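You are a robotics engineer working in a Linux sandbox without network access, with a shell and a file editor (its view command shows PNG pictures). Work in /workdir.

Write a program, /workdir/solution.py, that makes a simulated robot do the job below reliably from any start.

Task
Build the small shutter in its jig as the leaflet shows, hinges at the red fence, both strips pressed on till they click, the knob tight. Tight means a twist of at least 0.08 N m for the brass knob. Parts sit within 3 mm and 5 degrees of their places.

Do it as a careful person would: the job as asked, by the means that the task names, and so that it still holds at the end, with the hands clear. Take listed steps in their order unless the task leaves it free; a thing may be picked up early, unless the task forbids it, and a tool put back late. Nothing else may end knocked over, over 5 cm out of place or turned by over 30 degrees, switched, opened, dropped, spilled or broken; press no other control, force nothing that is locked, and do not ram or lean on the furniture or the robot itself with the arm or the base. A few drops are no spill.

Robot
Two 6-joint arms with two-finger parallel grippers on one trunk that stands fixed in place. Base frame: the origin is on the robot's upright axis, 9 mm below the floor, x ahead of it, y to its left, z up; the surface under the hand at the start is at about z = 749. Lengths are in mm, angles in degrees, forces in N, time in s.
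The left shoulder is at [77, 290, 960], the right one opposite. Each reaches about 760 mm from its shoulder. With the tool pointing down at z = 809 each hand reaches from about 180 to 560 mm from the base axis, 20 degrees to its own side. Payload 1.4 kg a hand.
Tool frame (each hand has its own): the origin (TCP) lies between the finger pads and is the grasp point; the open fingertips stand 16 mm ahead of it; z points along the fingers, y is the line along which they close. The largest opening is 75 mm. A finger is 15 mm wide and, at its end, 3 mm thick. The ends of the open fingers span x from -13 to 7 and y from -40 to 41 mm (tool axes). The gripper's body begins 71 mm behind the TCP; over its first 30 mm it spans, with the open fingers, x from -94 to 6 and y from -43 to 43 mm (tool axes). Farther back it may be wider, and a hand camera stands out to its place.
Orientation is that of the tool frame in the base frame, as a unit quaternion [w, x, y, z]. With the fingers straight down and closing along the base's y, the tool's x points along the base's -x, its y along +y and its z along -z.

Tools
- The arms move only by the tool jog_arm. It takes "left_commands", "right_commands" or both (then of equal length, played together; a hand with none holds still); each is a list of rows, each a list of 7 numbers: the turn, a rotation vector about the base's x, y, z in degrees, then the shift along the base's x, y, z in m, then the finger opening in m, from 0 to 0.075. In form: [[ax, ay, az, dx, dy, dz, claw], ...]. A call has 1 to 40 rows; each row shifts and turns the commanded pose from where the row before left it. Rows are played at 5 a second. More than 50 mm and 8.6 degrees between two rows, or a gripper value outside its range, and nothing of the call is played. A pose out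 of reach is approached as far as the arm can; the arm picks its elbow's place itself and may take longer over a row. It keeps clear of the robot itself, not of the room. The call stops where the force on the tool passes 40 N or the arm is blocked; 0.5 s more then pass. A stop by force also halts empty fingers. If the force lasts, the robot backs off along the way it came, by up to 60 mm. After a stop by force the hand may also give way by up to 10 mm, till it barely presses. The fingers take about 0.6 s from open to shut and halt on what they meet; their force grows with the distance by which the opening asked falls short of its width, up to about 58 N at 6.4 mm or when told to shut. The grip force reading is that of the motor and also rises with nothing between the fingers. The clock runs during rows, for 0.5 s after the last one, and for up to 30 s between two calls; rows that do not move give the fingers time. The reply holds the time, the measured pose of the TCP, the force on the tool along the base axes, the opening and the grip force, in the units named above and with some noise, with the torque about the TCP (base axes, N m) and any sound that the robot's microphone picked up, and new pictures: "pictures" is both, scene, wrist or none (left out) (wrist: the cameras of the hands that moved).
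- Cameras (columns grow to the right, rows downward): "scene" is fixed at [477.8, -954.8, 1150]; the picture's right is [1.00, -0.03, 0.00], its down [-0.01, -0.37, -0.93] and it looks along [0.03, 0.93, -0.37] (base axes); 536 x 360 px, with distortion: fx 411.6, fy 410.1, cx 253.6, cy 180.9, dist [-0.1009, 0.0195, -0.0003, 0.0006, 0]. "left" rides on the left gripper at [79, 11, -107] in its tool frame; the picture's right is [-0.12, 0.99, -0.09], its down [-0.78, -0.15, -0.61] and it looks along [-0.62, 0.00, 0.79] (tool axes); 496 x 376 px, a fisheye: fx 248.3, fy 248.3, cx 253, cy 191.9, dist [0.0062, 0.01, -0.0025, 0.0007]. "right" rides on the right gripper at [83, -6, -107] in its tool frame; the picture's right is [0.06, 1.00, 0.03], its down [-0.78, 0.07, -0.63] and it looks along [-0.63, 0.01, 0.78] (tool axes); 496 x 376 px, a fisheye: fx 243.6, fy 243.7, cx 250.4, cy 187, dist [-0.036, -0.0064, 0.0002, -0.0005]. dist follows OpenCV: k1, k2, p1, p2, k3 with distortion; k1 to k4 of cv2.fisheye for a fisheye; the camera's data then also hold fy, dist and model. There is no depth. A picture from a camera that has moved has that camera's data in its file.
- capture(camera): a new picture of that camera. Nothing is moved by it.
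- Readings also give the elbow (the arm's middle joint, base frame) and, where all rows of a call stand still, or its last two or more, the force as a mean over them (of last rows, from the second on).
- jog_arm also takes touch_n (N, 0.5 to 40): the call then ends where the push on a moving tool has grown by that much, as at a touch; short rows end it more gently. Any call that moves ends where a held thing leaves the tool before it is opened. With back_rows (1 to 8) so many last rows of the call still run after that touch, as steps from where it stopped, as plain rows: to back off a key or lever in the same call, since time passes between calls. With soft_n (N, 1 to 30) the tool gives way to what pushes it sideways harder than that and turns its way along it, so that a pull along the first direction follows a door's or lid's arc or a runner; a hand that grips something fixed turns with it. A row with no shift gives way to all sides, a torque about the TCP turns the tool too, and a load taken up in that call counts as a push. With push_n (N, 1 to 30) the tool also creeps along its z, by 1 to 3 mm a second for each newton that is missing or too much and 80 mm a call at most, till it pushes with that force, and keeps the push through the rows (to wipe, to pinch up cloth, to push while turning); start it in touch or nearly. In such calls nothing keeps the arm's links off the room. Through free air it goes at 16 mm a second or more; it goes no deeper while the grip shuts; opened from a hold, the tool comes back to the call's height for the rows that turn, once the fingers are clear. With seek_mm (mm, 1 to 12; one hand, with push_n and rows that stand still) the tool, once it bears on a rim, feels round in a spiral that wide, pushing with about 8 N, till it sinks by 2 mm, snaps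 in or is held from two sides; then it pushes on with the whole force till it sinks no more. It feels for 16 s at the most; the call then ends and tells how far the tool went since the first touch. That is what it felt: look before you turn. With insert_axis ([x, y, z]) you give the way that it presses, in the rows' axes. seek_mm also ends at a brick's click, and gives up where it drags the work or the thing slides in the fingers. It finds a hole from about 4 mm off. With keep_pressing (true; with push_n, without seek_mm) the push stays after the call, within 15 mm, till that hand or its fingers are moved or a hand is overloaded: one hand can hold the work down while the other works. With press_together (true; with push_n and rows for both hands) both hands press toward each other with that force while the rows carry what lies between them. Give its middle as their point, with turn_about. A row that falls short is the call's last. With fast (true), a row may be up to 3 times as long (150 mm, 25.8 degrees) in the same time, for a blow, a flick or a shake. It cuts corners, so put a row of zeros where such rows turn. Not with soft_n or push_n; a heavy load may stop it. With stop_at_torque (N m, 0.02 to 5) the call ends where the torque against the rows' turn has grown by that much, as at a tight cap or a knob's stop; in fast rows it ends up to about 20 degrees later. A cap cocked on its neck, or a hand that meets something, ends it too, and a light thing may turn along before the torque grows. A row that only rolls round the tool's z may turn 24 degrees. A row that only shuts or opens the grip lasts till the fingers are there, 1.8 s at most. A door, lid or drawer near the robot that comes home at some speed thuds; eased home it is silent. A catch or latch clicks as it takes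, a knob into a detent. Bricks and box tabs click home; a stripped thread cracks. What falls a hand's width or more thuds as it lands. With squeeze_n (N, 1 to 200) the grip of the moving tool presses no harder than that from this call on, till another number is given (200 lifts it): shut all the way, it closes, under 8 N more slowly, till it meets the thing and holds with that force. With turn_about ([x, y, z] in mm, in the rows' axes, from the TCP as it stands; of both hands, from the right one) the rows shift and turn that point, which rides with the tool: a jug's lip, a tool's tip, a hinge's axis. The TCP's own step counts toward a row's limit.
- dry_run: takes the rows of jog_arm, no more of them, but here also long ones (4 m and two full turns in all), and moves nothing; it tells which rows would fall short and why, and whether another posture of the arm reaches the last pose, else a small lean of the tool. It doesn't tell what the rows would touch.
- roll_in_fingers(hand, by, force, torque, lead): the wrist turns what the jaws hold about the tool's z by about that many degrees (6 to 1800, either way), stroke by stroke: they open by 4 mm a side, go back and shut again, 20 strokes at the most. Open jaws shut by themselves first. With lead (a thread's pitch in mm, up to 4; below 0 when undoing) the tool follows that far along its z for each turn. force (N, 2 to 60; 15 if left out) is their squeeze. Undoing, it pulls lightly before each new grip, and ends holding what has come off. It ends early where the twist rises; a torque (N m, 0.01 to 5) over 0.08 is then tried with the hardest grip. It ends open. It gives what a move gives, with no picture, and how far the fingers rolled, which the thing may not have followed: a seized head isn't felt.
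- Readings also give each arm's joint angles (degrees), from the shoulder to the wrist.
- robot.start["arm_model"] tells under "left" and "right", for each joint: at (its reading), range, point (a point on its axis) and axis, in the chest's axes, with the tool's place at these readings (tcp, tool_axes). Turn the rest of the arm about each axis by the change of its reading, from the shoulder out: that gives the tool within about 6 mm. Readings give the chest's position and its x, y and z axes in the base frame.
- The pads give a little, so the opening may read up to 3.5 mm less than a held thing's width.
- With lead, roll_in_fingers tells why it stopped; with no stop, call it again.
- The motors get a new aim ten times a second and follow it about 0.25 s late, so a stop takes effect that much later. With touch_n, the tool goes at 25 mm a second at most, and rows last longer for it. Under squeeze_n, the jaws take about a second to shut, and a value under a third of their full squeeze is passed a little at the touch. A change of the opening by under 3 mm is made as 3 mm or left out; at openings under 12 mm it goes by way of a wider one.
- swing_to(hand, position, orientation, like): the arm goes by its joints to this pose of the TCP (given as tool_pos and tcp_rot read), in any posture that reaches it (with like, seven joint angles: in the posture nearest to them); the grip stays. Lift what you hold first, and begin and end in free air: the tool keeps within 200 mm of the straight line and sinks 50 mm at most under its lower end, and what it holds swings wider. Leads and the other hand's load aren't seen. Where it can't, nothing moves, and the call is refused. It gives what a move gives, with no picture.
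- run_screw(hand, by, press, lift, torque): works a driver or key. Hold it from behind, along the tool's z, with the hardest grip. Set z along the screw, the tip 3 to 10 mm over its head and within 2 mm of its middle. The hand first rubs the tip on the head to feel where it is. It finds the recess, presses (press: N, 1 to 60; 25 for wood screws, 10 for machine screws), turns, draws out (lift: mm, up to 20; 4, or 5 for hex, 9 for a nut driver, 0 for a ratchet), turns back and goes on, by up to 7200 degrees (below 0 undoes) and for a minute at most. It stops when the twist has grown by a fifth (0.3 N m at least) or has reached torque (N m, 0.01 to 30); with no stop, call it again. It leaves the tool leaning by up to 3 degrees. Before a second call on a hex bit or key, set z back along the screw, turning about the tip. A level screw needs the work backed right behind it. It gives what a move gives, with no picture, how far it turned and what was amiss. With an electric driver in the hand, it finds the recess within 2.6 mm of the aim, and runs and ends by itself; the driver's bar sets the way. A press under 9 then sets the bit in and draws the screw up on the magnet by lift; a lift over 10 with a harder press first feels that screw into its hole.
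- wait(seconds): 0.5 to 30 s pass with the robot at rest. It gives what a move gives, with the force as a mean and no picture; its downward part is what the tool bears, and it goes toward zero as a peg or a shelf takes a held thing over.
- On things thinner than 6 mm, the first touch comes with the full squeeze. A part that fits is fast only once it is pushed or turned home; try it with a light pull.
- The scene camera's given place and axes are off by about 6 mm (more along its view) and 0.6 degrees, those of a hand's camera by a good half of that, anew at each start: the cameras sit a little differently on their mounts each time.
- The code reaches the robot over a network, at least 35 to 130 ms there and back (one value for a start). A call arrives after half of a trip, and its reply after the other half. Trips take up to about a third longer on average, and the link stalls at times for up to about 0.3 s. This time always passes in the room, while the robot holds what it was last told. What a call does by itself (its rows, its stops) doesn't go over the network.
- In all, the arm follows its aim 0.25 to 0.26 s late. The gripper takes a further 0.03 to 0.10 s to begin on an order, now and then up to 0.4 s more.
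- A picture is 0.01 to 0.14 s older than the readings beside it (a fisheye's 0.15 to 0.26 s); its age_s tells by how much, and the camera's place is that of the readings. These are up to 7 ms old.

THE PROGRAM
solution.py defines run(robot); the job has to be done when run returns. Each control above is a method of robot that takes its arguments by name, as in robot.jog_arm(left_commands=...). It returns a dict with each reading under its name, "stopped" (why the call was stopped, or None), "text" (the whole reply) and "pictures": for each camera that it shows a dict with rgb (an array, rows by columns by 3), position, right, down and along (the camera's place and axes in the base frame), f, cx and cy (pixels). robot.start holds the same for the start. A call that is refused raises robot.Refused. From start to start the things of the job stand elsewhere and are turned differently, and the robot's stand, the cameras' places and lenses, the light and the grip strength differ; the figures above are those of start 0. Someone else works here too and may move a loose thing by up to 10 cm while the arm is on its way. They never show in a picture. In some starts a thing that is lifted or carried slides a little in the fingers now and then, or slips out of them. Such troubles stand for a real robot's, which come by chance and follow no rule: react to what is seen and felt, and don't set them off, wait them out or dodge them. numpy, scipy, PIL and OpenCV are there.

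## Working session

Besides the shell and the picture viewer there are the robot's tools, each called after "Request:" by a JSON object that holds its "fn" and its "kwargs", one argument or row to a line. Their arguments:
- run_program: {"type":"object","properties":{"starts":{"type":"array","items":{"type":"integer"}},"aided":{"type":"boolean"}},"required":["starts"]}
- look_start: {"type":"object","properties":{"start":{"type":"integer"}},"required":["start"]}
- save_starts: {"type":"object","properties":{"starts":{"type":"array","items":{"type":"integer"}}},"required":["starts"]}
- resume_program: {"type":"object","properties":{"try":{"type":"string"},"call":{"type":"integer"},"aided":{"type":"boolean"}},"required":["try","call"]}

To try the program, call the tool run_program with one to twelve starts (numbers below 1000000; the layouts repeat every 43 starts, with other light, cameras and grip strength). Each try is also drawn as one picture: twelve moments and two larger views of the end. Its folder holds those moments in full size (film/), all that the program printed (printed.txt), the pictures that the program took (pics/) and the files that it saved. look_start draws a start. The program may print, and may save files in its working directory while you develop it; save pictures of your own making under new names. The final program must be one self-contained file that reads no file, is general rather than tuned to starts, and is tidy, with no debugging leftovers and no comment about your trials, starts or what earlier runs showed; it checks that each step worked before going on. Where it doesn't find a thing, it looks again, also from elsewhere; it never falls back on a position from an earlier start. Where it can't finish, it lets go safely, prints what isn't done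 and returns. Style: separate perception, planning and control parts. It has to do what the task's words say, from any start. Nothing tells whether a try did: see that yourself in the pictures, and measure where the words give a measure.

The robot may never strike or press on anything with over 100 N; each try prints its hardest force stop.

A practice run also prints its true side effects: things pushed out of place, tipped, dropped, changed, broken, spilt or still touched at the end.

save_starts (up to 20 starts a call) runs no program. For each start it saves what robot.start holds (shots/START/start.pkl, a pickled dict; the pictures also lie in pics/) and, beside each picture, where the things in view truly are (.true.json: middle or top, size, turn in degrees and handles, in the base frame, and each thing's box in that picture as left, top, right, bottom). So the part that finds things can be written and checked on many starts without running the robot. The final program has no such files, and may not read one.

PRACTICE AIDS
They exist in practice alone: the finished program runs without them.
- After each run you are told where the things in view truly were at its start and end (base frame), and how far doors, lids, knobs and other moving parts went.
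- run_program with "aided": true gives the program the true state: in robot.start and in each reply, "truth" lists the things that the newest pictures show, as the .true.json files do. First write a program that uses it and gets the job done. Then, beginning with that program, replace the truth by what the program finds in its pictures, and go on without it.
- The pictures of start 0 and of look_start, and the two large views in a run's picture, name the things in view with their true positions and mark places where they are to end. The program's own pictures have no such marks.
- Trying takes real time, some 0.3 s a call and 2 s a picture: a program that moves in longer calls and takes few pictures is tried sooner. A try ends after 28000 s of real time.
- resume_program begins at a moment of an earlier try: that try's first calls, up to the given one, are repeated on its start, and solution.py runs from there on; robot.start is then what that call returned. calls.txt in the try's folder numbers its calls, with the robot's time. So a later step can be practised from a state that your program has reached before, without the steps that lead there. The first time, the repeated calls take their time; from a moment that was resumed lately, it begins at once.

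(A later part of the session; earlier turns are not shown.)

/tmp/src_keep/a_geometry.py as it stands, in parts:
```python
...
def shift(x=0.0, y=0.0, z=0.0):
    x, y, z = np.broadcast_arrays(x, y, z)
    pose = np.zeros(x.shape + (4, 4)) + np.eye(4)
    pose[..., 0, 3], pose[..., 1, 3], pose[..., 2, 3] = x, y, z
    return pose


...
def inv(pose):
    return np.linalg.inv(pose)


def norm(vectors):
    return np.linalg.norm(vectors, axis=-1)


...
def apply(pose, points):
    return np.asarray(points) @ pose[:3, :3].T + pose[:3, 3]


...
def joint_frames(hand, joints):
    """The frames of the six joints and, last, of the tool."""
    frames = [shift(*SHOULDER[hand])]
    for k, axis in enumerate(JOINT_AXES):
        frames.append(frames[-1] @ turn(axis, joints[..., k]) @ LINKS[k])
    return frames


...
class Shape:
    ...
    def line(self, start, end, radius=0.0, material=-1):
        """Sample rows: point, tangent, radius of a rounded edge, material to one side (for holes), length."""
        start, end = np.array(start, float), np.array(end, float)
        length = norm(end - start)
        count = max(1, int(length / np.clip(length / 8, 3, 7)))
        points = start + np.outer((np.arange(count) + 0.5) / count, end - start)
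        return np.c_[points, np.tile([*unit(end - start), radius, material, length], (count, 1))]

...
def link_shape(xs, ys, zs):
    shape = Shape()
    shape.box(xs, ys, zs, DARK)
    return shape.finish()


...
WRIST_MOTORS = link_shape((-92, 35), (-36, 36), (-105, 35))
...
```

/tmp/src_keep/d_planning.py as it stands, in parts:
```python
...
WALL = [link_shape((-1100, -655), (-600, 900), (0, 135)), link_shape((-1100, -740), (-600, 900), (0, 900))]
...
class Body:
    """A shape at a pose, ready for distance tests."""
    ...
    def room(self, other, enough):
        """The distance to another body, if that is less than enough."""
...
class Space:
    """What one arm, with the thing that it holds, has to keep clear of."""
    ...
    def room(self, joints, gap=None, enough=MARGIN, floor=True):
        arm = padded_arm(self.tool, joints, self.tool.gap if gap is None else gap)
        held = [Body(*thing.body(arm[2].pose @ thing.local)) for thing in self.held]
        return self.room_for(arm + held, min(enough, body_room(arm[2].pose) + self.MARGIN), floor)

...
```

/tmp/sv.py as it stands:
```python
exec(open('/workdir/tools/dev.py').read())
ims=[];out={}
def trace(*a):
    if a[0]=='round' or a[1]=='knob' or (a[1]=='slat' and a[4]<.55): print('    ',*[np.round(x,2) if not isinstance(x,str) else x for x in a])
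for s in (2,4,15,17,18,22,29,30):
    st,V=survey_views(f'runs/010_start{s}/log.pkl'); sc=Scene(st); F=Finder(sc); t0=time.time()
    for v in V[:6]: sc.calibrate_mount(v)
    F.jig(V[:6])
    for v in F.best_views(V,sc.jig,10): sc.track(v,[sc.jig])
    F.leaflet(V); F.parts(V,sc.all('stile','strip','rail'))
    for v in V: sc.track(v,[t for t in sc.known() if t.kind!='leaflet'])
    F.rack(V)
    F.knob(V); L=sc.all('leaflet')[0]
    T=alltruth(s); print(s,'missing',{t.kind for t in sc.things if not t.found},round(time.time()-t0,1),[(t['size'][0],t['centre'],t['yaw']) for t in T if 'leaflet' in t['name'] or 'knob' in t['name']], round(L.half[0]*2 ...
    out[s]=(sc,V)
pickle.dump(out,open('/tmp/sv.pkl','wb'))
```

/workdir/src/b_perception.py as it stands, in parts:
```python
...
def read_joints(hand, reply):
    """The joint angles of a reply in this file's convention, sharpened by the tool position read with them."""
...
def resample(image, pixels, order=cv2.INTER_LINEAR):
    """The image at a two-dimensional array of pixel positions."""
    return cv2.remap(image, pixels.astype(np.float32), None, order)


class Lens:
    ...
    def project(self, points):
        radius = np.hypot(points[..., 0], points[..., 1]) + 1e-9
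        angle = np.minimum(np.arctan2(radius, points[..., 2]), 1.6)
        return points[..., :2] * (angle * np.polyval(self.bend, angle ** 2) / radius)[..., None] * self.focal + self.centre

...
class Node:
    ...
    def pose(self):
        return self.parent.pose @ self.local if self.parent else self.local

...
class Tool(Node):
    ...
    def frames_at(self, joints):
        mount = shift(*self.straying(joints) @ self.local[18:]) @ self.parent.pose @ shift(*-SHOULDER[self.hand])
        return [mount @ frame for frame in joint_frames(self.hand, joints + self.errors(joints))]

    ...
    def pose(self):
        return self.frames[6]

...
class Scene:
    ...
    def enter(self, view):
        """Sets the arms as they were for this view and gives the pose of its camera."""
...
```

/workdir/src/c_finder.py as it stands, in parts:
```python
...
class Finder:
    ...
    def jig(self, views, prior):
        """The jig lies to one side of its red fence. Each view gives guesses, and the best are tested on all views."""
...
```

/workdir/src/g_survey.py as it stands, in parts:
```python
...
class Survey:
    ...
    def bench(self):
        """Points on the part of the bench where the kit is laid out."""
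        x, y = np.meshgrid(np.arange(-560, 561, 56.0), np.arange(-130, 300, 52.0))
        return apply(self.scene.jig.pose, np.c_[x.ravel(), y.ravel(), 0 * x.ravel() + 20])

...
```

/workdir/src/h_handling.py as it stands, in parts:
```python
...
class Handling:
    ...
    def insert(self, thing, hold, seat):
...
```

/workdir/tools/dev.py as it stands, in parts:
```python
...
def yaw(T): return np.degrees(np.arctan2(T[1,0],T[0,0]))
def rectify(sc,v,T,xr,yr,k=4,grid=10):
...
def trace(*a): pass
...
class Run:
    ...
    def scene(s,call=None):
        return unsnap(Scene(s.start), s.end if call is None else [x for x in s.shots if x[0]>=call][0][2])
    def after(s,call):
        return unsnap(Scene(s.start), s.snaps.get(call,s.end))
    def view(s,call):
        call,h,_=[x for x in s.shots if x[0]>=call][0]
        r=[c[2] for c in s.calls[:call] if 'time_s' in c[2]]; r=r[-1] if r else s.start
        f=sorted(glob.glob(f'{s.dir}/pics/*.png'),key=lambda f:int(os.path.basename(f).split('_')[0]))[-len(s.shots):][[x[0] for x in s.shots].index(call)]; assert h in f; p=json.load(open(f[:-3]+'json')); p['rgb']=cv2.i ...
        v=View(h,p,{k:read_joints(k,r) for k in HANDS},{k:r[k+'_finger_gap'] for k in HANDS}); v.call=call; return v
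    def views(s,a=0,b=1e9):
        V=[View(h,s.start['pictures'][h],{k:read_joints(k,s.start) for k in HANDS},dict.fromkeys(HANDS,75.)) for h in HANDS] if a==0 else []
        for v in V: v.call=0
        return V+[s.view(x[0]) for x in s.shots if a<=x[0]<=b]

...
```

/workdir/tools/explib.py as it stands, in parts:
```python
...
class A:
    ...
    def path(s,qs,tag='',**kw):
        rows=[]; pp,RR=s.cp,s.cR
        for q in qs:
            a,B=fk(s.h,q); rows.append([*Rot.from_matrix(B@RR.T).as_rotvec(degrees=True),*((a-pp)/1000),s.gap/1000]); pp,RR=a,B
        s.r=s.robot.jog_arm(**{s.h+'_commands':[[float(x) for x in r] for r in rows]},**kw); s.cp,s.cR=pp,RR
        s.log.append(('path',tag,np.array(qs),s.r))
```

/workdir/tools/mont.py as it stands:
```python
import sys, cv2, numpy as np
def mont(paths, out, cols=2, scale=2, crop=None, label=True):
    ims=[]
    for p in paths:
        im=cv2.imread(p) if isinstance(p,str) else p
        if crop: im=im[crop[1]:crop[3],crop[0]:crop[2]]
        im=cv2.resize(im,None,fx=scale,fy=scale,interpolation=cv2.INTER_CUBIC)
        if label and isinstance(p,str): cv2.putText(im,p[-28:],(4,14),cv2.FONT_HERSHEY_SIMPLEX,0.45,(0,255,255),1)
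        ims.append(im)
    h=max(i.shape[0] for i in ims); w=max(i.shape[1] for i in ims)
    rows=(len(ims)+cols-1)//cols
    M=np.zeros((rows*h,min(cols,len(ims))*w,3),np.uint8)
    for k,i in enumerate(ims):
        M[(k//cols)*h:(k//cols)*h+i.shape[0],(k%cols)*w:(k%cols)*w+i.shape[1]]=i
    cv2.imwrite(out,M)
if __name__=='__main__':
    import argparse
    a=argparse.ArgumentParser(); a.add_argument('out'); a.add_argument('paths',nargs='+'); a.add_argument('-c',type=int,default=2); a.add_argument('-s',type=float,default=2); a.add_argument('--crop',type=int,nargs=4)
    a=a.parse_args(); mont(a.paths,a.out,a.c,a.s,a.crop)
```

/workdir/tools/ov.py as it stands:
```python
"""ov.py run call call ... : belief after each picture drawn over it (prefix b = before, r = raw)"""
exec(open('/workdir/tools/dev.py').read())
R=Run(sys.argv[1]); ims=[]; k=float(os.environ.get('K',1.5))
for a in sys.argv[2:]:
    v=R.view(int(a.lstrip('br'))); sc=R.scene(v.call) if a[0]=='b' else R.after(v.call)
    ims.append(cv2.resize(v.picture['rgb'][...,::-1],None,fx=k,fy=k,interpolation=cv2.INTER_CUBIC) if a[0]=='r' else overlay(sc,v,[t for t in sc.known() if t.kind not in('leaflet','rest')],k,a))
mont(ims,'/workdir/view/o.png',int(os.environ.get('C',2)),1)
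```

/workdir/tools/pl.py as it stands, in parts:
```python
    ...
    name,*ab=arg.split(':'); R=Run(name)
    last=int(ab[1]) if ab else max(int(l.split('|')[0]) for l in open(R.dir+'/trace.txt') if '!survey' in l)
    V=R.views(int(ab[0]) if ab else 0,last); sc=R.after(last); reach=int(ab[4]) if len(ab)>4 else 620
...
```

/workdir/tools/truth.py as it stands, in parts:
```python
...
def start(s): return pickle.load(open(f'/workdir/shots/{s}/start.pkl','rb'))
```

```bash
cd /workdir && rm -f view/o.png; C=3 K=1.15 python3 tools/ov.py 041_start23 136 154 156 161 167 177;  T=1 timeout 550 python3 tools/sv.py 041_start41 | grep -v "^rack\|^guess [0-9]*$" | cut -c1-230 | head -60
```

```text
refit 1454/1965 1409/2020 1439/1982
refit 1603/2050 1583/2028 1596/2037
refit 1589/2030 1584/2029 1586/2025
refit 1580/2021 1596/2037 1579/2022
refit 2855/3652 2871/3669 2872/3670 2878/3676
guess 6 three-hole strip [ 487. -526.   16.] 317/349 two-hole strip [ 488. -526.   16.] 297/329 hinged stile [ 486. -524.   15.] 127/537 studded stile [ 486. -523.   15.] 131/550
marks three-hole strip 0.02 0.00 0.01
guess 1 two-hole strip [ 488. -526.   16.] 295/327
guess 5 three-hole strip [ 480. -462.   16.] 318/366 hinged stile [ 479. -460.   15.] 239/588 studded stile [ 482. -461.   15.] 188/604 studded stile [ 482. -461.   15.] 189/692
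marks three-hole strip 0.01 0.01 0.00
guess 5 hinged stile [ 438. -263.   15.] 582/654 studded stile [ 438. -263.   15.] 548/787 hinged stile [ 438. -263.   15.] 447/638 studded stile [ 438. -263.   15.] 494/735
marks hinged stile 0.02 0.26 0.00
guess 3 studded stile [ 460. -356.   15.] 601/790 studded stile [ 461. -357.   15.] 429/667 three-hole strip [ 456. -353.   16.] 161/366
marks studded stile 0.07 0.02 0.07
guess 1 three-hole strip [ 460. -355.   16.] 157/369
guess 1 cross rail [ 426. -479.    8.] 180/303
guess 1 cross rail [673. 333.   8.] 361/395
guess 1 cross rail [ 539. -446.    8.] 218/332
refit 5283/6429 5285/6418
guess 3 studded stile [ 459. -356.   15.] 590/775 studded stile [ 459. -356.   15.] 422/659 three-hole strip [ 460. -356.   16.] 199/375
marks studded stile 0.07 0.02 0.07
guess 1 three-hole strip [ 458. -355.   16.] 141/368
through studded stile 20.07 30.00
through three-hole strip 36.21 44.00
guess 3 studded stile [611. 208.  15.] 200/566
guess 3 studded stile [ 459. -356.   15.] 591/774 studded stile [ 460. -356.   15.] 422/659 three-hole strip [ 455. -353.   16.] 165/364
marks studded stile 0.07 0.02 0.07
guess 1 three-hole strip [ 458. -356.   16.] 148/369
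guess 3 three-hole strip [603. 110.  16.] 176/382 studded stile [598. 114.  15.] 171/540
guess 3 three-hole strip [ 165. -256.   16.] 38/106 studded stile [ 165. -254.   15.] 37/144 studded stile [ 165. -254.   15.] 59/265
guess 3 studded stile [619.  85.  15.] 83/533
guess 3 studded stile [ 458. -362.   15.] 372/762 studded stile [ 458. -362.   15.] 285/643 three-hole strip [ 456. -364.   16.] 135/351
guess 10 knob [ 656. -277.   13.] 39/47 knob [ 656. -277.   13.] 37/46 knob [ 330. -386.   13.] 26/45 knob [ 330. -386.   13.] 25/45
guess 6 knob [ 655. -277.   13.] 46/55 knob [ 656. -277.   13.] 44/54 knob [ 330. -386.   13.] 28/45 knob [ 330. -386.   13.] 26/45
!survey 16 {'rest', 'three-hole strip', 'studded stile'}
refit 11318/13420 11183/13395 11149/13451 11351/13465
guess 3 studded stile [ 459. -357.   15.] 589/776 studded stile [ 460. -358.   15.] 422/657 three-hole strip [ 458. -356.   16.] 142/368
marks studded stile 0.07 0.02 0.07
guess 1 three-hole strip [ 459. -356.   16.] 140/369
through three-hole strip 5.92 8.00
guess 3 three-hole strip [ 563. -107.   16.] 102/223
through studded stile 12.11 12.00
through three-hole strip 39.51 41.00
guess 3 studded stile [613. 202.  15.] 250/623
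guess 3 studded stile [ 459. -357.   15.] 590/776 studded stile [ 460. -358.   15.] 423/657 three-hole strip [ 458. -356.   16.] 143/367
marks studded stile 0.07 0.02 0.07
guess 1 three-hole strip [ 458. -356.   16.] 145/368
through three-hole strip 6.87 8.00
guess 3 three-hole strip [ 563. -107.   16.] 102/223
through studded stile 17.79 19.00
through three-hole strip 38.01 41.00
guess 3 studded stile [ 459. -357.   15.] 593/776 studded stile [ 460. -358.   15.] 422/657 three-hole strip [ 458. -356.   16.] 138/368
marks studded stile 0.07 0.02 0.07
guess 1 three-hole strip [ 459. -355.   16.] 156/367
guess 3 three-hole strip [605. 107.  16.] 188/380 studded stile [599. 105.  15.] 159/758
guess 3 three-hole strip [ 165. -257.   16.] 39/105 studded stile [ 165. -256.   15.] 41/144 studded stile [ 165. -256.   15.] 60/260
guess 3 studded stile [ 459. -361.   15.] 373/762
guess 3 studded stile [ 909. -362.   15.] 0/0 studded stile [ 909. -362.   15.] 0/0 three-hole strip [ 909. -362.   16.] 0/0
guess 144 studded stile [ 459. -356.   15.] 215/286 studded stile [ 460. -357.   15.] 208/275 studded stile [ 459. -356.   15.] 218/301 studded stile [ 459. -356.   15.] 210/288
guess 40 studded stile [ 460. -357.   15.] 397/546 studded stile [ 460. -357.   15.] 397/547 studded stile [ 459. -357.   15.] 367/505 studded stile [ 459. -356.   15.] 371/522
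```

View /workdir/view/o.png

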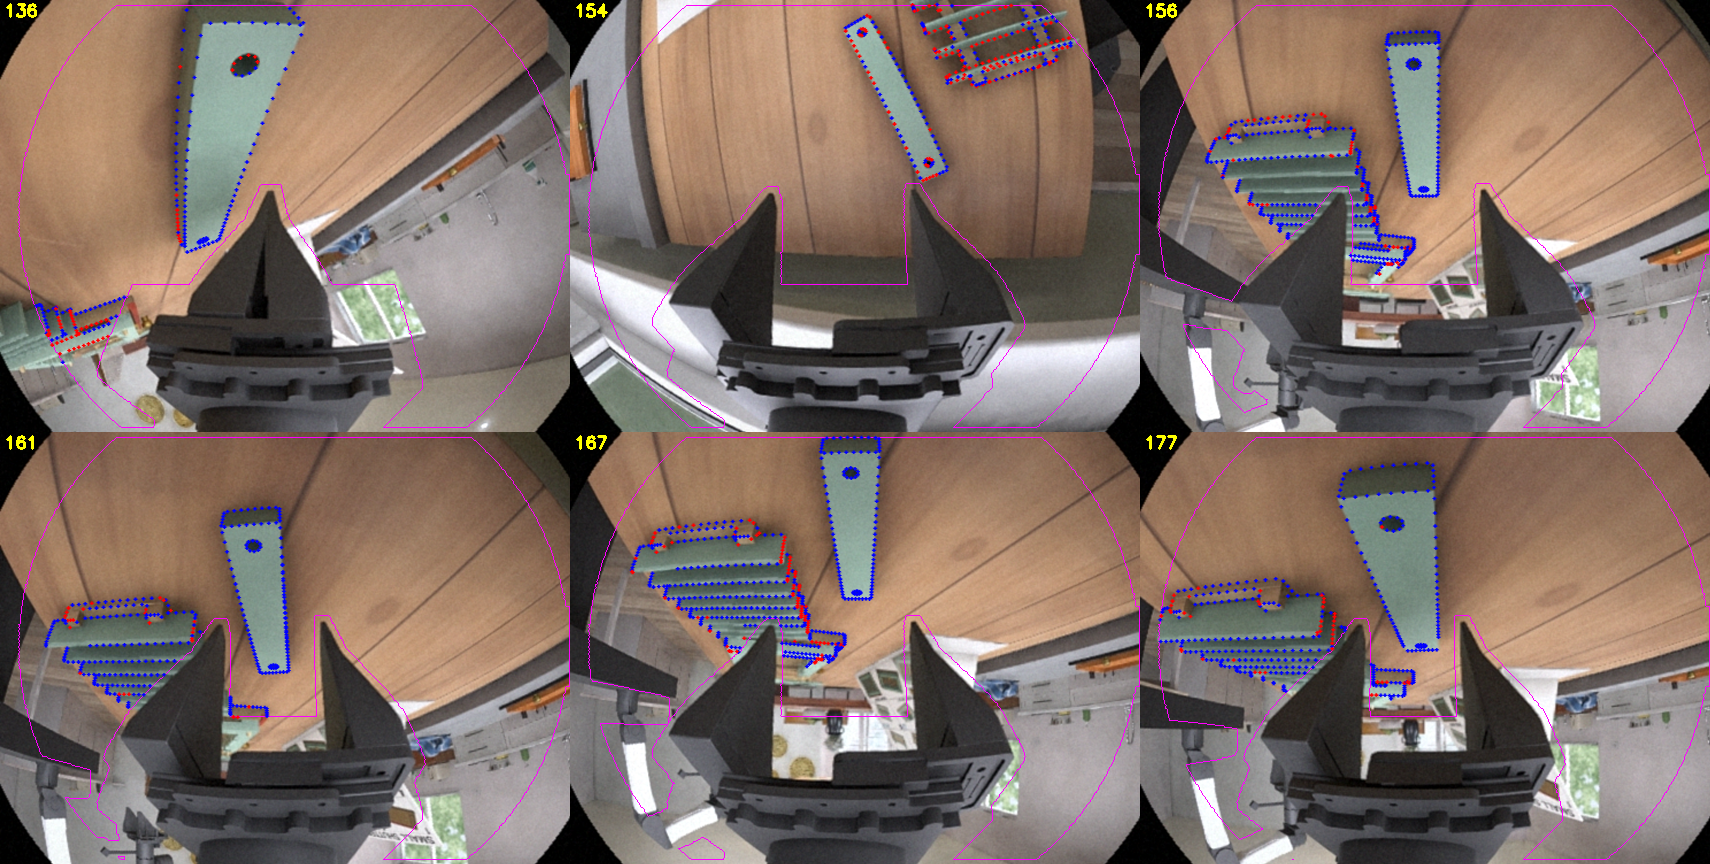

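```bash
cd /workdir && cat src/d_planning.py; rm -f view/o.png; python3 - <<'E'
exec(open('/workdir/tools/dev.py').read())
R=Run('041_start23')
for c in (157,160,164,168,169,173,179):
    r=R.calls[c-1][2]; j=read_joints('left',r); F=joint_frames('left',j)
    print(c,j.round(),r['left_contact_force'],r['left_wrist_torque'],'tcp',F[6][:3,3].round(),'z',F[6][:3,2],'wrist',F[4][:3,3].round(),'elbow',r['left_elbow'],'motors',apply(F[4],WRIST_MOTORS.corners[0]).max(0).round(), 'cam',apply(F[6],[80,0,-120]).round())
ims=[R.start['pictures'][k]['rgb'][...,::-1].copy() for k in ('scene','left')]+[R.view(c).picture['rgb'][...,::-1].copy() for c in (2,142,144,146)]
ims=[cv2.resize(i,(496,376)) for i in ims]
mont(ims,'view/o.png',3,1.1)
E
```

```text
# ======================================================================================================================
# Planning: free ways, places to look from, grasps, and how a part gets to its seat
# ======================================================================================================================

SHELF = link_shape((-90, 170), (-420, 420), (790, 840))
TRUNK = [link_shape((-90, 100), (-100, 100), (300, 1040)),
         *[link_shape((-15, 135), (y - 80, y + 80), (840, 1040)) for y in (-300, 300)]]
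WALL = [link_shape((-1100, -655), (-600, 900), (0, 135)), link_shape((-1100, -740), (-600, 900), (0, 900))]
FINGERS_DOWN = turn('y', 180)


def posture(hand, inward, reach, height, tilt=0.0, lean=0.0, roll=0.0):
    """Joint angles that put the fingers, pointing about down, at polar coordinates around the arm's first axis."""
    swing = inward * (-1 if hand == 'left' else 1)
    return backward(hand, shift(*SHOULDER[hand][:2]) @ turn('z', swing) @ shift(reach, 0, height)
                    @ turn('y', 180 - tilt) @ turn('x', lean) @ turn('z', roll))


def between(hand, start, goal, stride, angle):
    """Postures on the straight way in joint space, without the start, at most this far apart."""
    places = forward(hand, np.linspace(start, goal, 9))[:, :3, 3]
    count = max(8 * norm(np.diff(places, axis=0)).max() / stride, np.abs(goal - start).sum() / angle / 1.6, 1)
    return list(np.linspace(start, goal, int(np.ceil(count)) + 1)[1:])


class Body:
    """A shape at a pose, ready for distance tests."""

    def __init__(self, shape, pose, padding=0.0):
        self.shape, self.pose, self.back, self.padding = shape, pose, inv(pose), padding
        self.points = apply(pose, shape.points)
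        self.low, self.high = self.points.min(0) - padding, self.points.max(0) + padding

    def room(self, other, enough):
        """The distance to another body, if that is less than enough."""
        if max((self.low - other.high).max(), (other.low - self.high).max()) > enough:
            return enough
        padding = self.padding + other.padding
        for one, two in ((self, other), (other, self)):
            points, reach = apply(two.back, one.points), max(enough + padding, 0)
            points = points[((points > two.shape.low - reach) & (points < two.shape.high + reach)).all(1)]
            if len(points):
                enough = min(enough, two.shape.distance(points).min() - padding)
        return enough


def padded_arm(tool, joints, gap, extra=0.0):
    bodies = tool.arm_bodies(tool.frames_at(joints), gap)
    return [Body(*body, padding + extra) for body, padding in zip(bodies, (0, 0, 4, 10, 10))]


class Space:
    """What one arm, with the thing that it holds, has to keep clear of."""
    MARGIN = 16.0

    def __init__(self, scene, hand, without=(), alone=False):
        self.hand, self.tool, self.floor = hand, scene.tools[hand], scene.table.pose[2, 3]
        other = scene.tools[OTHER[hand]]
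        things = [thing for thing in scene.known() if thing not in without]
        self.held = [thing for thing in things if thing.parent is self.tool]
        self.bodies = [Body(*thing.body(), 3 * (thing.kind == 'leaflet')) for thing in things if thing not in self.held]
        self.bodies += [Body(SHELF, shift())] + [Body(shape, shift(), -self.MARGIN) for shape in TRUNK]
        if scene.jig.found:
            self.bodies += [Body(shape, scene.jig.pose, -self.MARGIN) for shape in WALL]
        if not alone:
            self.bodies += padded_arm(other, other.joints, other.gap, 20)

    def room_for(self, bodies, enough, floor=True):
        if floor:
            enough = min(enough, *[body.low[2] - self.floor for body in bodies])
        for body, obstacle in itertools.product(bodies, self.bodies):
            enough = body.room(obstacle, enough)
        return enough

    def room(self, joints, gap=None, enough=MARGIN, floor=True):
        arm = padded_arm(self.tool, joints, self.tool.gap if gap is None else gap)
        held = [Body(*thing.body(arm[2].pose @ thing.local)) for thing in self.held]
        return self.room_for(arm + held, min(enough, body_room(arm[2].pose) + self.MARGIN), floor)

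    def route(self, goal, gap=None):
        """Postures that lead freely from where the arm is to the goal, or None."""
        start = self.tool.joints
        ends = [(forward(self.hand, end)[:3, 3], self.room(end, gap) - 3) for end in (start, goal)]

        def free(one, two):
            for joints in between(self.hand, one, two, 22, 7):
                place = forward(self.hand, joints)[:3, 3]
                needed = min(self.MARGIN, *[room + 0.2 * norm(place - end) for end, room in ends])
                if self.room(joints, gap, needed) < needed:
                    return False
            return True

        def withdrawn(joints, up, out=0):
            change = [out if self.hand == 'left' else -out, -up, 0, up, 0, 0]
            return np.clip(joints + change, JOINT_LOW + 3, JOINT_HIGH - 3)

        def tucked(joints):
            return np.r_[joints[0], 15, 82, 72, 0, joints[5]]

        middle = (start + goal) / 2
        for detour in ([], [withdrawn(middle, 6)], [withdrawn(middle, 14)], [withdrawn(start, 7), withdrawn(goal, 7)],
                       [withdrawn(start, 3, 15), withdrawn(goal, 3, 15)], [tucked(middle)], [tucked(start), tucked(goal)]):
            stops = [start, *detour, goal]
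            if all(map(free, stops, stops[1:])):
                return stops[1:]
        random, trees = np.random.default_rng(0), ([[start]], [[goal]])
        for k in range(300):
            tree, other = trees[k % 2], trees[1 - k % 2]
            branch = tree[random.integers(len(tree))]
            stop = withdrawn(random.normal(0.8 * branch[-1] + 0.2 * tucked(branch[-1]), [14, 8, 8, 12, 12, 20]), 0)
            if free(branch[-1], stop):
                tree.append(branch + [stop])
                nearest = min(other, key=lambda twig: norm(twig[-1] - stop))
                if free(stop, nearest[-1]):
                    return (tree[-1] + nearest[::-1])[::-1 if k % 2 else 1][1:]
        return None


class Lookout:
    """Chooses postures from which a hand's camera sees given points well."""

    def __init__(self, scene, hand):
        self.scene, self.hand = scene, hand
        drawn = np.random.default_rng(0).uniform([-60, 200, 800, -25, -25, -105], [85, 560, 1040, 35, 25, 105], (9000, 6))
        postures = posture(hand, *drawn.T)
        self.postures = postures[joint_room(postures) > 5]
        mount = scene.cameras[hand].local
        self.cameras = forward(hand, self.postures) @ mount
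        field = scene.lenses[hand].clear_field(scene.tools[hand].hand_bodies(inv(mount), OPEN))
        self.field = ((cv2.distanceTransform(field, cv2.DIST_L2, 3) - 6) / 30).clip(0, 1)

    def worth(self, cameras, points):
        """How well each of the cameras sees each of the points: about 1 from 300 mm straight above."""
        rays = points - cameras[:, None, :3, 3]
        clear = resample(self.field, self.scene.lenses[self.hand].project(rays @ cameras[:, :3, :3]), cv2.INTER_NEAREST)
        return clear * unit(rays)[..., 2] ** 2 * 300 / norm(rays).clip(170)

    def route(self, points, weights=1.0, unlike=(), others=()):
        """The way to the best free posture, or None.

        Its camera is away from the places in unlike, and it leaves room for the other arm's postures in others.
        While a thing's place isn't known, it stays high above the bench.
        """
        worth = self.worth(self.cameras, points) ** 0.5 * weights
        worth *= 1 - np.abs(self.postures - self.scene.tools[self.hand].joints).sum(1, keepdims=True) / 2000
        for place in unlike:
            worth *= (norm(self.cameras[:, None, :3, 3] - place) / 90).clip(0.5, 1)
        space, other = Space(self.scene, self.hand), self.scene.tools[OTHER[self.hand]]
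        space.floor += 45 * (self.scene.known() != self.scene.things)
        for joints in others:
            space.bodies += padded_arm(other, joints, other.gap, 20)
        free = []
        for k in np.argsort(-worth.sum(1))[:min(1500, np.count_nonzero(worth.sum(1)))]:
            if len(free) < 25 and space.room(self.postures[k], OPEN, 35) >= 35:
                eye = self.cameras[k, :3, 3]
                for shape, pose in other.bodies():
                    hidden, along = shape.cast(apply(inv(pose), eye), (points - eye) @ pose[:3, :3])[:2]
                    worth[k, hidden[along < 1]] = 0
                free.append(k)
        routes = (space.route(self.postures[k], OPEN) for k in sorted(free, key=lambda k: -worth[k].sum())[:4])
        return next(filter(None, routes), None)
157 [ 7. 47. 78. 51. 24. 81.] [-3.6, -2.4, 7.8] [1.3, 0.02, 0.3] tcp [521. 327. 806.] z [ 0.12 -0.39 -0.91] wrist [511. 353. 976.] elbow [272.1, 324.9, 1140.0] motors [ 609.  400. 1088.] cam [489. 445. 883.]
160 [ 7. 47. 78. 51. 24. 82.] [-1.8, -6.9, 20.7] [3.34, 0.22, 0.72] tcp [519. 327. 804.] z [ 0.11 -0.39 -0.91] wrist [510. 353. 974.] elbow [272.1, 325.0, 1140.0] motors [ 608.  400. 1085.] cam [488. 445. 882.]
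164 [ 7. 49. 77. 52. 23. 81.] [-7.1, -12.4, 31.5] [5.47, 0.16, 1.25] tcp [517. 327. 798.] z [ 0.09 -0.39 -0.92] wrist [513. 353. 968.] elbow [277.0, 325.1, 1134.1] motors [ 610.  400. 1078.] cam [488. 445. 876.]
168 [ 9. 45. 78. 54. 32. 82.] [-5.5, -8.1, 23.8] [3.83, 0.68, 1.14] tcp [517. 322. 828.] z [ 0.14 -0.52 -0.84] wrist [504. 374. 992.] elbow [263.0, 334.2, 1147.0] motors [ 602.  425. 1103.] cam [480. 449. 886.]
169 [ 9. 46. 77. 54. 32. 81.] [-7.0, -10.5, 29.8] [4.97, 0.77, 1.48] tcp [515. 323. 822.] z [ 0.13 -0.51 -0.85] wrist [506. 373. 987.] elbow [267.0, 334.0, 1144.0] motors [ 604.  424. 1096.] cam [479. 449. 882.]
173 [ 7. 52. 79. 44. 38. 82.] [-1.9, -0.2, -0.1] [0.02, -0.01, 0.0] tcp [531. 286. 776.] z [ 0.14 -0.61 -0.78] wrist [515. 353. 934.] elbow [286.1, 326.0, 1123.1] motors [ 613.  400. 1047.] cam [501. 420. 820.]
179 [ 7. 54. 80. 41. 36. 81.] [0.9, 0.4, -0.2] [-0.04, 0.01, -0.01] tcp [527. 290. 754.] z [ 0.13 -0.58 -0.8 ] wrist [514. 353. 914.] elbow [292.2, 327.1, 1115.1] motors [ 612.  399. 1026.] cam [495. 422. 803.]
```

View /workdir/view/o.png

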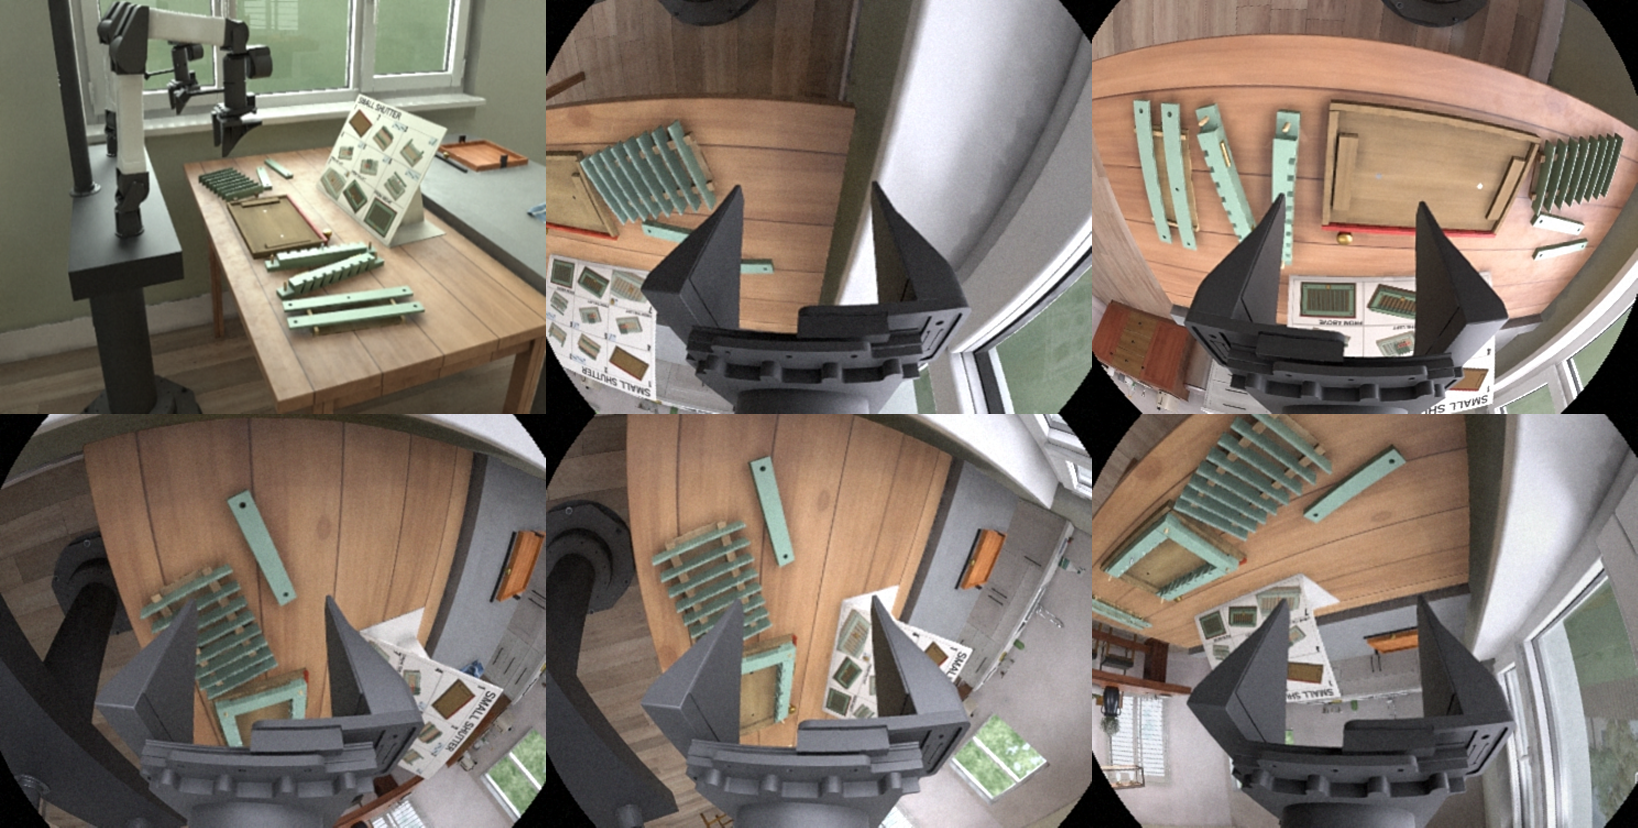

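```bash
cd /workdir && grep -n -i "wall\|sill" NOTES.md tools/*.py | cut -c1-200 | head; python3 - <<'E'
exec(open('/workdir/tools/dev.py').read())
R=Run('041_start23')
for c in (160,164,168,169,173):
    sc=R.after(161 if c<165 else 167); j=read_joints('left',R.calls[c-1][2]); t=sc.tools['left']; F=t.frames_at(j)
    P=apply(inv(sc.jig.pose)@F[6],np.vstack(t.palm.corners[2:])); print(c,P.min(0).round(),P.max(0).round(), Space(sc,'left').room(j))
print(sc.jig.pose, yaw(sc.jig.pose))
E
ls data | head -80 | tr '\n' ' '; cat shots/23/pics/*scene.true.json | head -c 1500
```

```text
160 [-644.  -47.  121.] [-520.    8.  186.] 16.0
164 [-644.  -48.  115.] [-520.    9.  180.] 16.0
168 [-646.  -55.  125.] [-529.    1.  202.] 16.0
169 [-646.  -56.  121.] [-529.    2.  196.] 16.0
173 [-615.  -31.   59.] [-504.   17.  144.] 14.61195
[[  -0.07    1.     -0.    484.41]
 [  -1.     -0.07    0.   -170.93]
 [   0.      0.      1.    739.38]
 [   0.      0.      0.      1.  ]] -93.97043218162646
poses_026_start0.pkl poses_026_start1.pkl poses_026_start2.pkl poses_026_start3.pkl poses_026_start4.pkl poses_026_start5.pkl poses_026_start6.pkl poses_026_start7.pkl poses_028_start10.pkl poses_028_start11.pkl poses_028_start12.pkl poses_028_start15.pkl poses_028_start9.pkl scene_0.pkl scene_1.pkl scene_10.pkl scene_11.pkl scene_12.pkl scene_13.pkl scene_14.pkl scene_15.pkl scene_17.pkl scene_18.pkl scene_19.pkl scene_2.pkl scene_20.pkl scene_21.pkl scene_22.pkl scene_23.pkl scene_24.pkl scene_25.pkl scene_26.pkl scene_27.pkl scene_28.pkl scene_29.pkl scene_3.pkl scene_30.pkl scene_31.pkl scene_32.pkl scene_33.pkl scene_34.pkl scene_35.pkl scene_36.pkl scene_37.pkl scene_38.pkl scene_39.pkl scene_4.pkl scene_40.pkl scene_41.pkl scene_5.pkl scene_6.pkl scene_7.pkl scene_8.pkl scene_9.pkl sv_a.txt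 sv_b.txt {"time_s": 0.0, "things": [{"name": "hinged stile", "centre": [520.0, -471.0, 758.0], "size": [304.0, 37.0, 35.0], "yaw": 8.0, "tilt": 0, "foot_top_z": [740.0, 775.0], "box": [272, 218, 377, 262]}, {"name": "studded stile", "centre": [532.0, -389.0, 762.0], "size": [304.0, 30.0, 45.0], "yaw": -6.0, "tilt": 0, "foot_top_z": [740.0, 785.0], "box": [260, 210, 371, 237]}, {"name": "cross rail", "centre": [568.0, 185.0, 748.0], "size": [31.0, 190.0, 15.0], "yaw": -10.0, "tilt": 0, "foot_top_z": [740.0, 755.0], "box": [252, 146, 267, 166]}, {"name": "cross rail", "centre": [652.0, 256.0, 748.0], "size": [31.0, 190.0, 15.0], "yaw": -173.0, "tilt": 0, "foot_top_z": [740.0, 755.0], "box": [259, 138, 288, 157]}, {"name": "louver slat", "centre": [403.0, 249.0, 760.0], "size": [5.0, 145.0, 28.0], "yaw": -76.0, "tilt": 0, "foot_top_z": [746.0, 773.0], "box": [195, 146, 229, 159]}, {"name": "louver slat", "centre": [410.0, 220.0, 760.0], "size": [5.0, 145.0, 28.0], "yaw": -76.0, "tilt": 0, "foot_top_z": [746.0, 773.0], "box": [198, 147, 233, 162]}, {"name": "louver slat", "centre": [418.0, 192.0, 760.0], "size": [5.0, 145.0, 28.0], "yaw": -76.0, "tilt": 0, "foot_top_z": [746.0, 773.0], "box": [202, 149, 237, 165]}, {"name": "louver slat", "centre": [425.0, 163.0, 760.0], "size": [5.0, 145.0, 28.0], "yaw": -76.0, "tilt": 0, "foot_top_z": [746.0, 773.0], "box": [205, 152, 241, 166]}, {"name": "louver slat", "centre": [432.0, 134.0, 760.0], "size": [5.0, 145.0, 28.0], "yaw": -76.0, "tilt": 0
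```

```bash
cd /workdir && rm -f view/o.png; cat > tools/sill.py <<'E'
exec(open('/workdir/tools/dev.py').read())
ims=[]
for name in sys.argv[1:]:
    R=Run(name); last=min(int(l.split('|')[0]) for l in open(R.dir+'/trace.txt') if '!survey' in l); V=[v for v in R.views(0,last) if v.hand=='left']; sc=R.after(last); sc.scale=1
    def w(v):
        l=apply(inv(sc.enter(v))@sc.jig.pose,np.array([[-640,y,118] for y in range(-150,250,20)])); return (resample(v.clear,sc.lenses['left'].project(l[:,None]),0)[:,0]/norm(l)).sum()
    v=max(V,key=w); im=rectify(sc,v,sc.jig.pose@shift(z=118),(-760,-560),(-200,300),k=.7,grid=10000)
    for x in (-700,-650,-600): cv2.line(im,(int((x+760)*.7),0),(int((x+760)*.7),999),(0,0,255))
    cv2.putText(im,'%s %d'%(name[9:],yaw(sc.jig.pose)),(2,14),0,.5,(255,0,0),2); ims.append(im)
mont(ims,'view/o.png',12,1)
E
timeout 500 python3 tools/sill.py $(ls runs | grep "^041\|^036\|^038" | grep -v "start41\|038_start3[459]")
```

```text
(no output)
```

View /workdir/view/o.png

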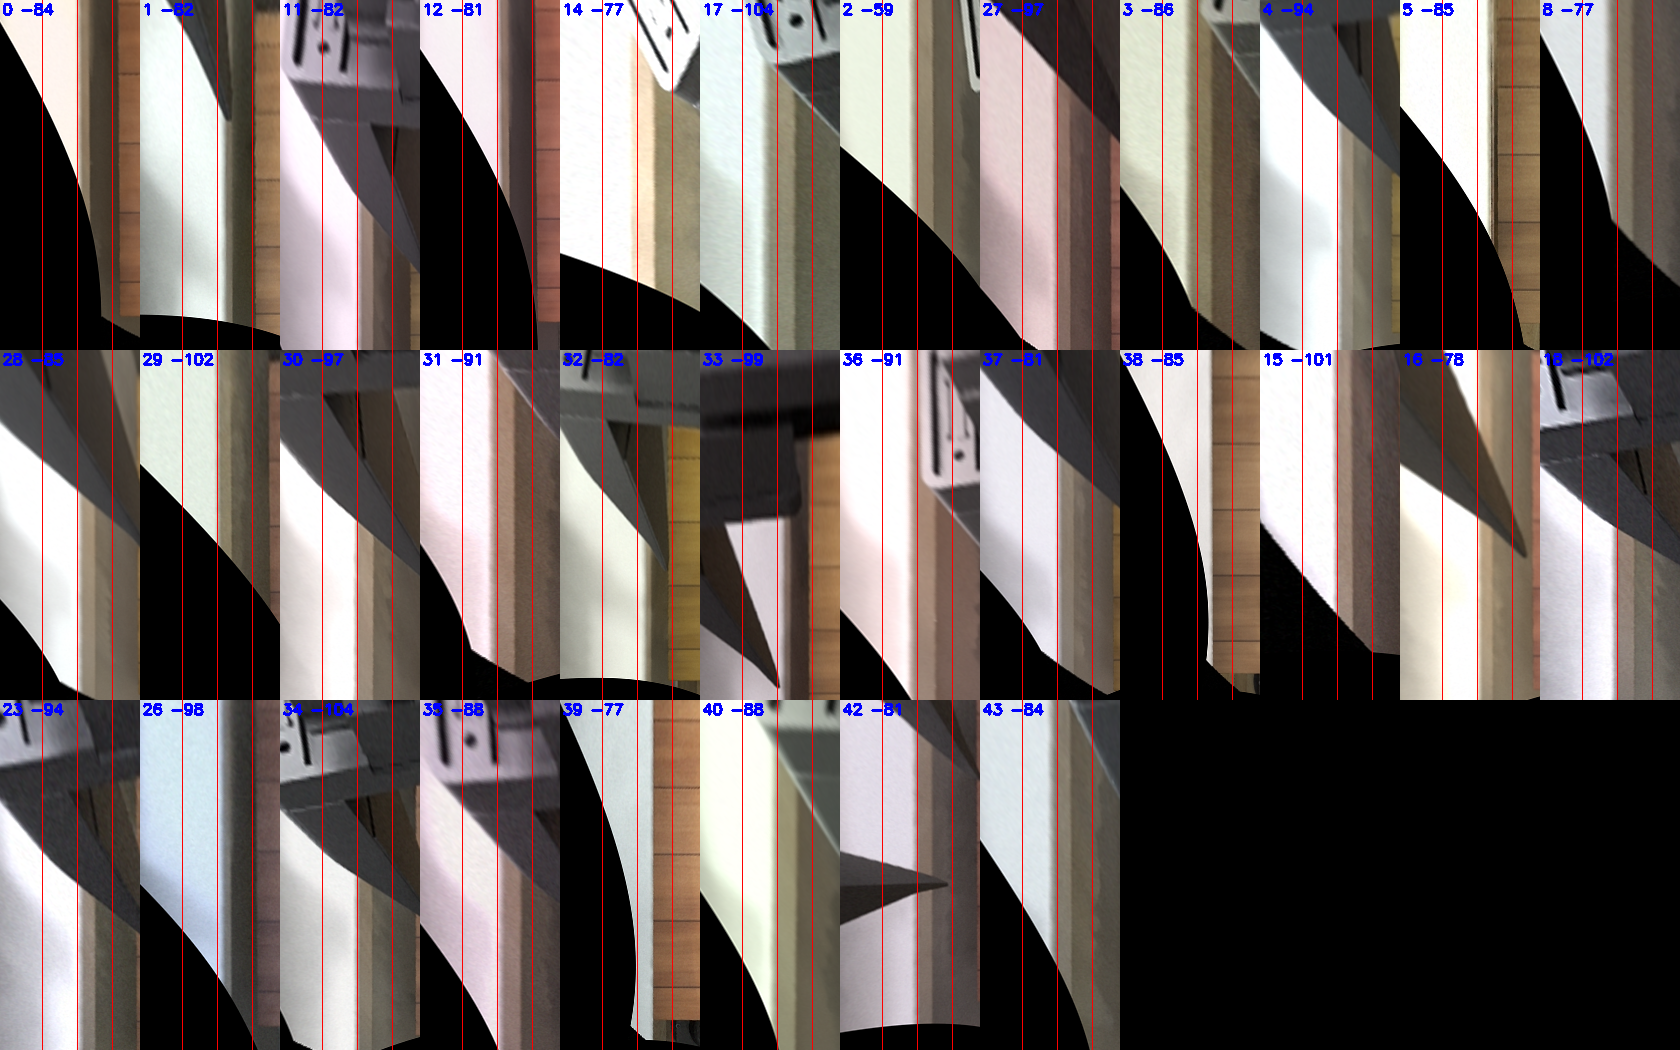

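```bash
cd /workdir && cat > /tmp/e.py <<'E'
import sys; sys.path.insert(0,'tools'); from ed import *
sub('d',"WALL = [link_shape((-1100, -655), (-600, 900), (0, 135)), link_shape((-1100, -740), (-600, 900), (0, 900))]\n",
"# The window at the bench's left end, in the frame of the jig, which is screwed to the bench.\nSILL, WINDOW = link_shape((-1100, -625), (-600, 900), (0, 135)), link_shape((-1100, -750), (-600, 900), (0, 900))\n")
sub('d',"[Body(shape, scene.jig.pose, -self.MARGIN) for shape in WALL]","[Body(SILL, scene.jig.pose), Body(WINDOW, scene.jig.pose)]")
E
python3 /tmp/e.py; grep -n "WALL" src/*.py; for f in runs/0{36,37,38,41}_*/trace.txt; do echo -n "$(echo $f | cut -d/ -f2 | sed s/_start/_/): "; grep marks $f | head -6| awk '{printf "%s %s/%s/%s  ",substr($3,1,3),$5,$6,$7}' | sed 's/0\.//g'; grep -m3 '!survey' $f | cut -d' ' -f3- | tr '\n' ' '; echo; done
```

```text
036_0: hin 00/38/00  two 01/00/00  stu 13/02/28  thr 28/00/00  16 set() 
036_1: two 01/00/01  thr 38/00/01  hin 01/23/01  stu 18/00/57  16 set() 
036_11: thr 29/00/00  two 00/00/00  stu 17/02/28  hin 01/31/00  16 set() 
036_12: two 01/01/01  hin 01/39/00  thr 32/00/01  stu 16/01/28  16 set() 
036_14: two 01/00/01  thr 47/00/00  stu 17/01/25  hin 01/32/00  16 set() 
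036_17: two 01/00/01  thr 32/00/01  hin 01/45/01  stu 14/02/29  16 set() 
036_2: thr 20/01/01  two 01/01/01  hin 01/40/00  stu 10/04/21  16 set() 
036_27: thr 35/01/00  two 01/01/01  hin 01/41/00  stu 13/00/57  16 set() 
036_3: thr 34/00/00  two 01/00/00  hin 01/37/00  stu 16/01/25  15 set() 
036_4: thr 19/01/01  two 01/00/01  hin 01/30/00  stu 11/02/21  16 set() 
036_5: two 00/00/00  thr 50/00/00  stu 14/01/16  hin 01/37/00  16 set() 
036_8: thr 34/00/00  two 00/00/00  stu 15/02/26  hin 01/35/00  16 set() 
037_13: two 01/01/01  thr 15/00/00  hin 01/28/00  stu 08/04/16  16 set() 
037_16: two 01/00/00  thr 34/00/00  hin 01/26/00  stu 15/01/25  16 set() 
037_21: two 01/00/00  thr 38/00/00  hin 01/30/00  stu 12/03/24  16 set() 
037_22: thr 25/00/00  two 01/01/00  hin 01/30/01  stu 18/02/29  16 set() 
037_25: two 01/00/01  thr 27/00/01  hin 01/33/00  stu 17/01/27  16 set() 
037_26: thr 44/00/00  two 01/01/00  hin 01/26/00  stu 17/02/35  16 set() 
037_6: thr 26/01/01  two 01/00/00  stu 16/01/24  hin 01/41/00  16 set() 
037_7: two 01/00/00  thr 46/00/00  stu 19/01/43  hin 01/29/00  15 set() 
038_28: two 00/00/00  thr 21/00/00  hin 01/25/00  stu 12/02/19  16 set() 
038_29: thr 28/01/00  two 01/00/01  stu 15/02/27  hin 01/40/01  16 set() 
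038_30: thr 52/00/00  two 01/01/00  stu 17/03/26  hin 00/39/00  16 set() 
038_31: two 00/01/00  thr 36/00/01  hin 01/40/00  stu 18/00/31  16 set() 
038_32: thr 27/00/01  two 01/00/01  hin 01/32/00  stu 18/01/42  15 set() 
038_33: thr 25/01/00  two 01/00/01  hin 01/30/00  stu 18/02/30  16 set() 
038_34: thr 60/00/00  two 01/01/00  stu 19/01/45  hin 01/26/01  16 set() 
038_35: two 00/00/01  thr 31/00/00  hin 01/28/00  stu 11/02/22  16 set() 
038_36: two 01/00/00  thr 38/00/00  stu 17/00/45  hin 01/35/00  16 set() 
038_37: stu 20/01/26  two 01/00/01  thr 43/00/00  hin 01/26/01  16 set() 
038_38: thr 25/00/01  two 01/00/00  hin 01/31/00  stu 18/02/28  16 set() 
038_39: thr 27/00/01  two 00/00/00  stu 16/02/31  hin 01/45/00  16 set() 
041_15: two 01/00/00  thr 34/00/01  stu 22/02/33  hin 01/43/01  16 set() 
041_16: two 01/00/00  thr 32/01/01  hin 01/27/01  stu 14/01/26  16 set() 
041_18: thr 44/00/00  two 01/01/00  hin 01/37/00  stu 19/01/23  16 set() 
041_23: two 01/00/00  thr 25/00/00  stu 10/01/20  hin 01/29/00  16 set() 
041_26: thr 44/01/00  two 01/01/00  hin 01/26/00  stu 19/02/35  16 set() 
041_34: thr 60/00/00  two 01/00/01  stu 21/01/43  hin 01/26/01  16 set() 
041_35: two 00/00/01  hin 00/28/01  thr 34/01/01  stu 15/02/28  16 set() 
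041_39: thr 32/00/00  two 01/00/01  stu 17/02/34  hin 01/44/00  16 set() 
041_40: thr 47/00/00  two 00/00/00  stu 11/01/19  hin 01/27/01  18 set() 
041_41: thr 03/01/01  thr 02/01/01  thr 01/01/01  stu 04/03/07  stu 01/00/23  thr 01/01/00  16 {'three-hole strip', 'studded stile', 'rest'} 22 {'three-hole strip', 'rest'} 24 {'three-hole strip', 'rest'} 
041_42: two 01/01/00  thr 51/00/01  stu 18/02/32  hin 01/39/00  16 set() 
041_43: two 00/00/01  thr 26/00/00  hin 01/29/01  stu 09/01/26  16 set() 
```

```bash
cd /workdir && for f in runs/0{36,37,38,41}_*/trace.txt; do awk '/!survey/{exit} /guess 1 cross rail/{split($NF,a,"/"); if(a[2]>0) printf "%d ",100*a[1]/a[2]}' $f; done | tr ' ' '\n' | sort -n | uniq -c | awk '{printf "%s:%s ",$2,$1}'; echo; for f in runs/0{36,37,38,41}_*/trace.txt; do awk '/!survey/{exit} /marks/{print prev} {prev=$0}' $f | sed 's/\[[^]]*\]//g' | awk '{split($6,a,"/"); printf "%s %d\n",$5,100*a[1]/a[2]}'; done | sort -k1,1 -k2n | uniq -c | awk '{printf "%s%s:%s ",substr($2,1,3),$3,$1}'
```

```text
2:1 3:1 6:2 9:1 11:1 12:1 14:2 15:1 16:1 19:1 27:1 44:1 59:1 74:1 78:1 79:1 80:1 81:1 82:1 84:2 85:1 86:2 87:1 88:3 89:4 90:7 91:3 92:4 93:8 94:12 95:5 96:10 97:12 98:6 99:2 
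sti71:1 sti72:2 sti74:4 sti75:2 sti76:1 sti77:1 sti78:2 sti80:3 sti81:1 sti82:4 sti83:6 sti84:5 sti85:4 sti86:2 sti87:4 sti88:2 sti89:2 sti90:9 sti91:4 sti92:2 sti93:4 sti94:15 sti95:6 sti96:2 sti97:1 sti98:1 str80:1 str84:2 str85:1 str86:2 str88:1 str89:3 str90:2 str91:2 str92:1 str93:5 str94:3 str95:4 str96:5 str97:12 str98:12 str99:35 
```

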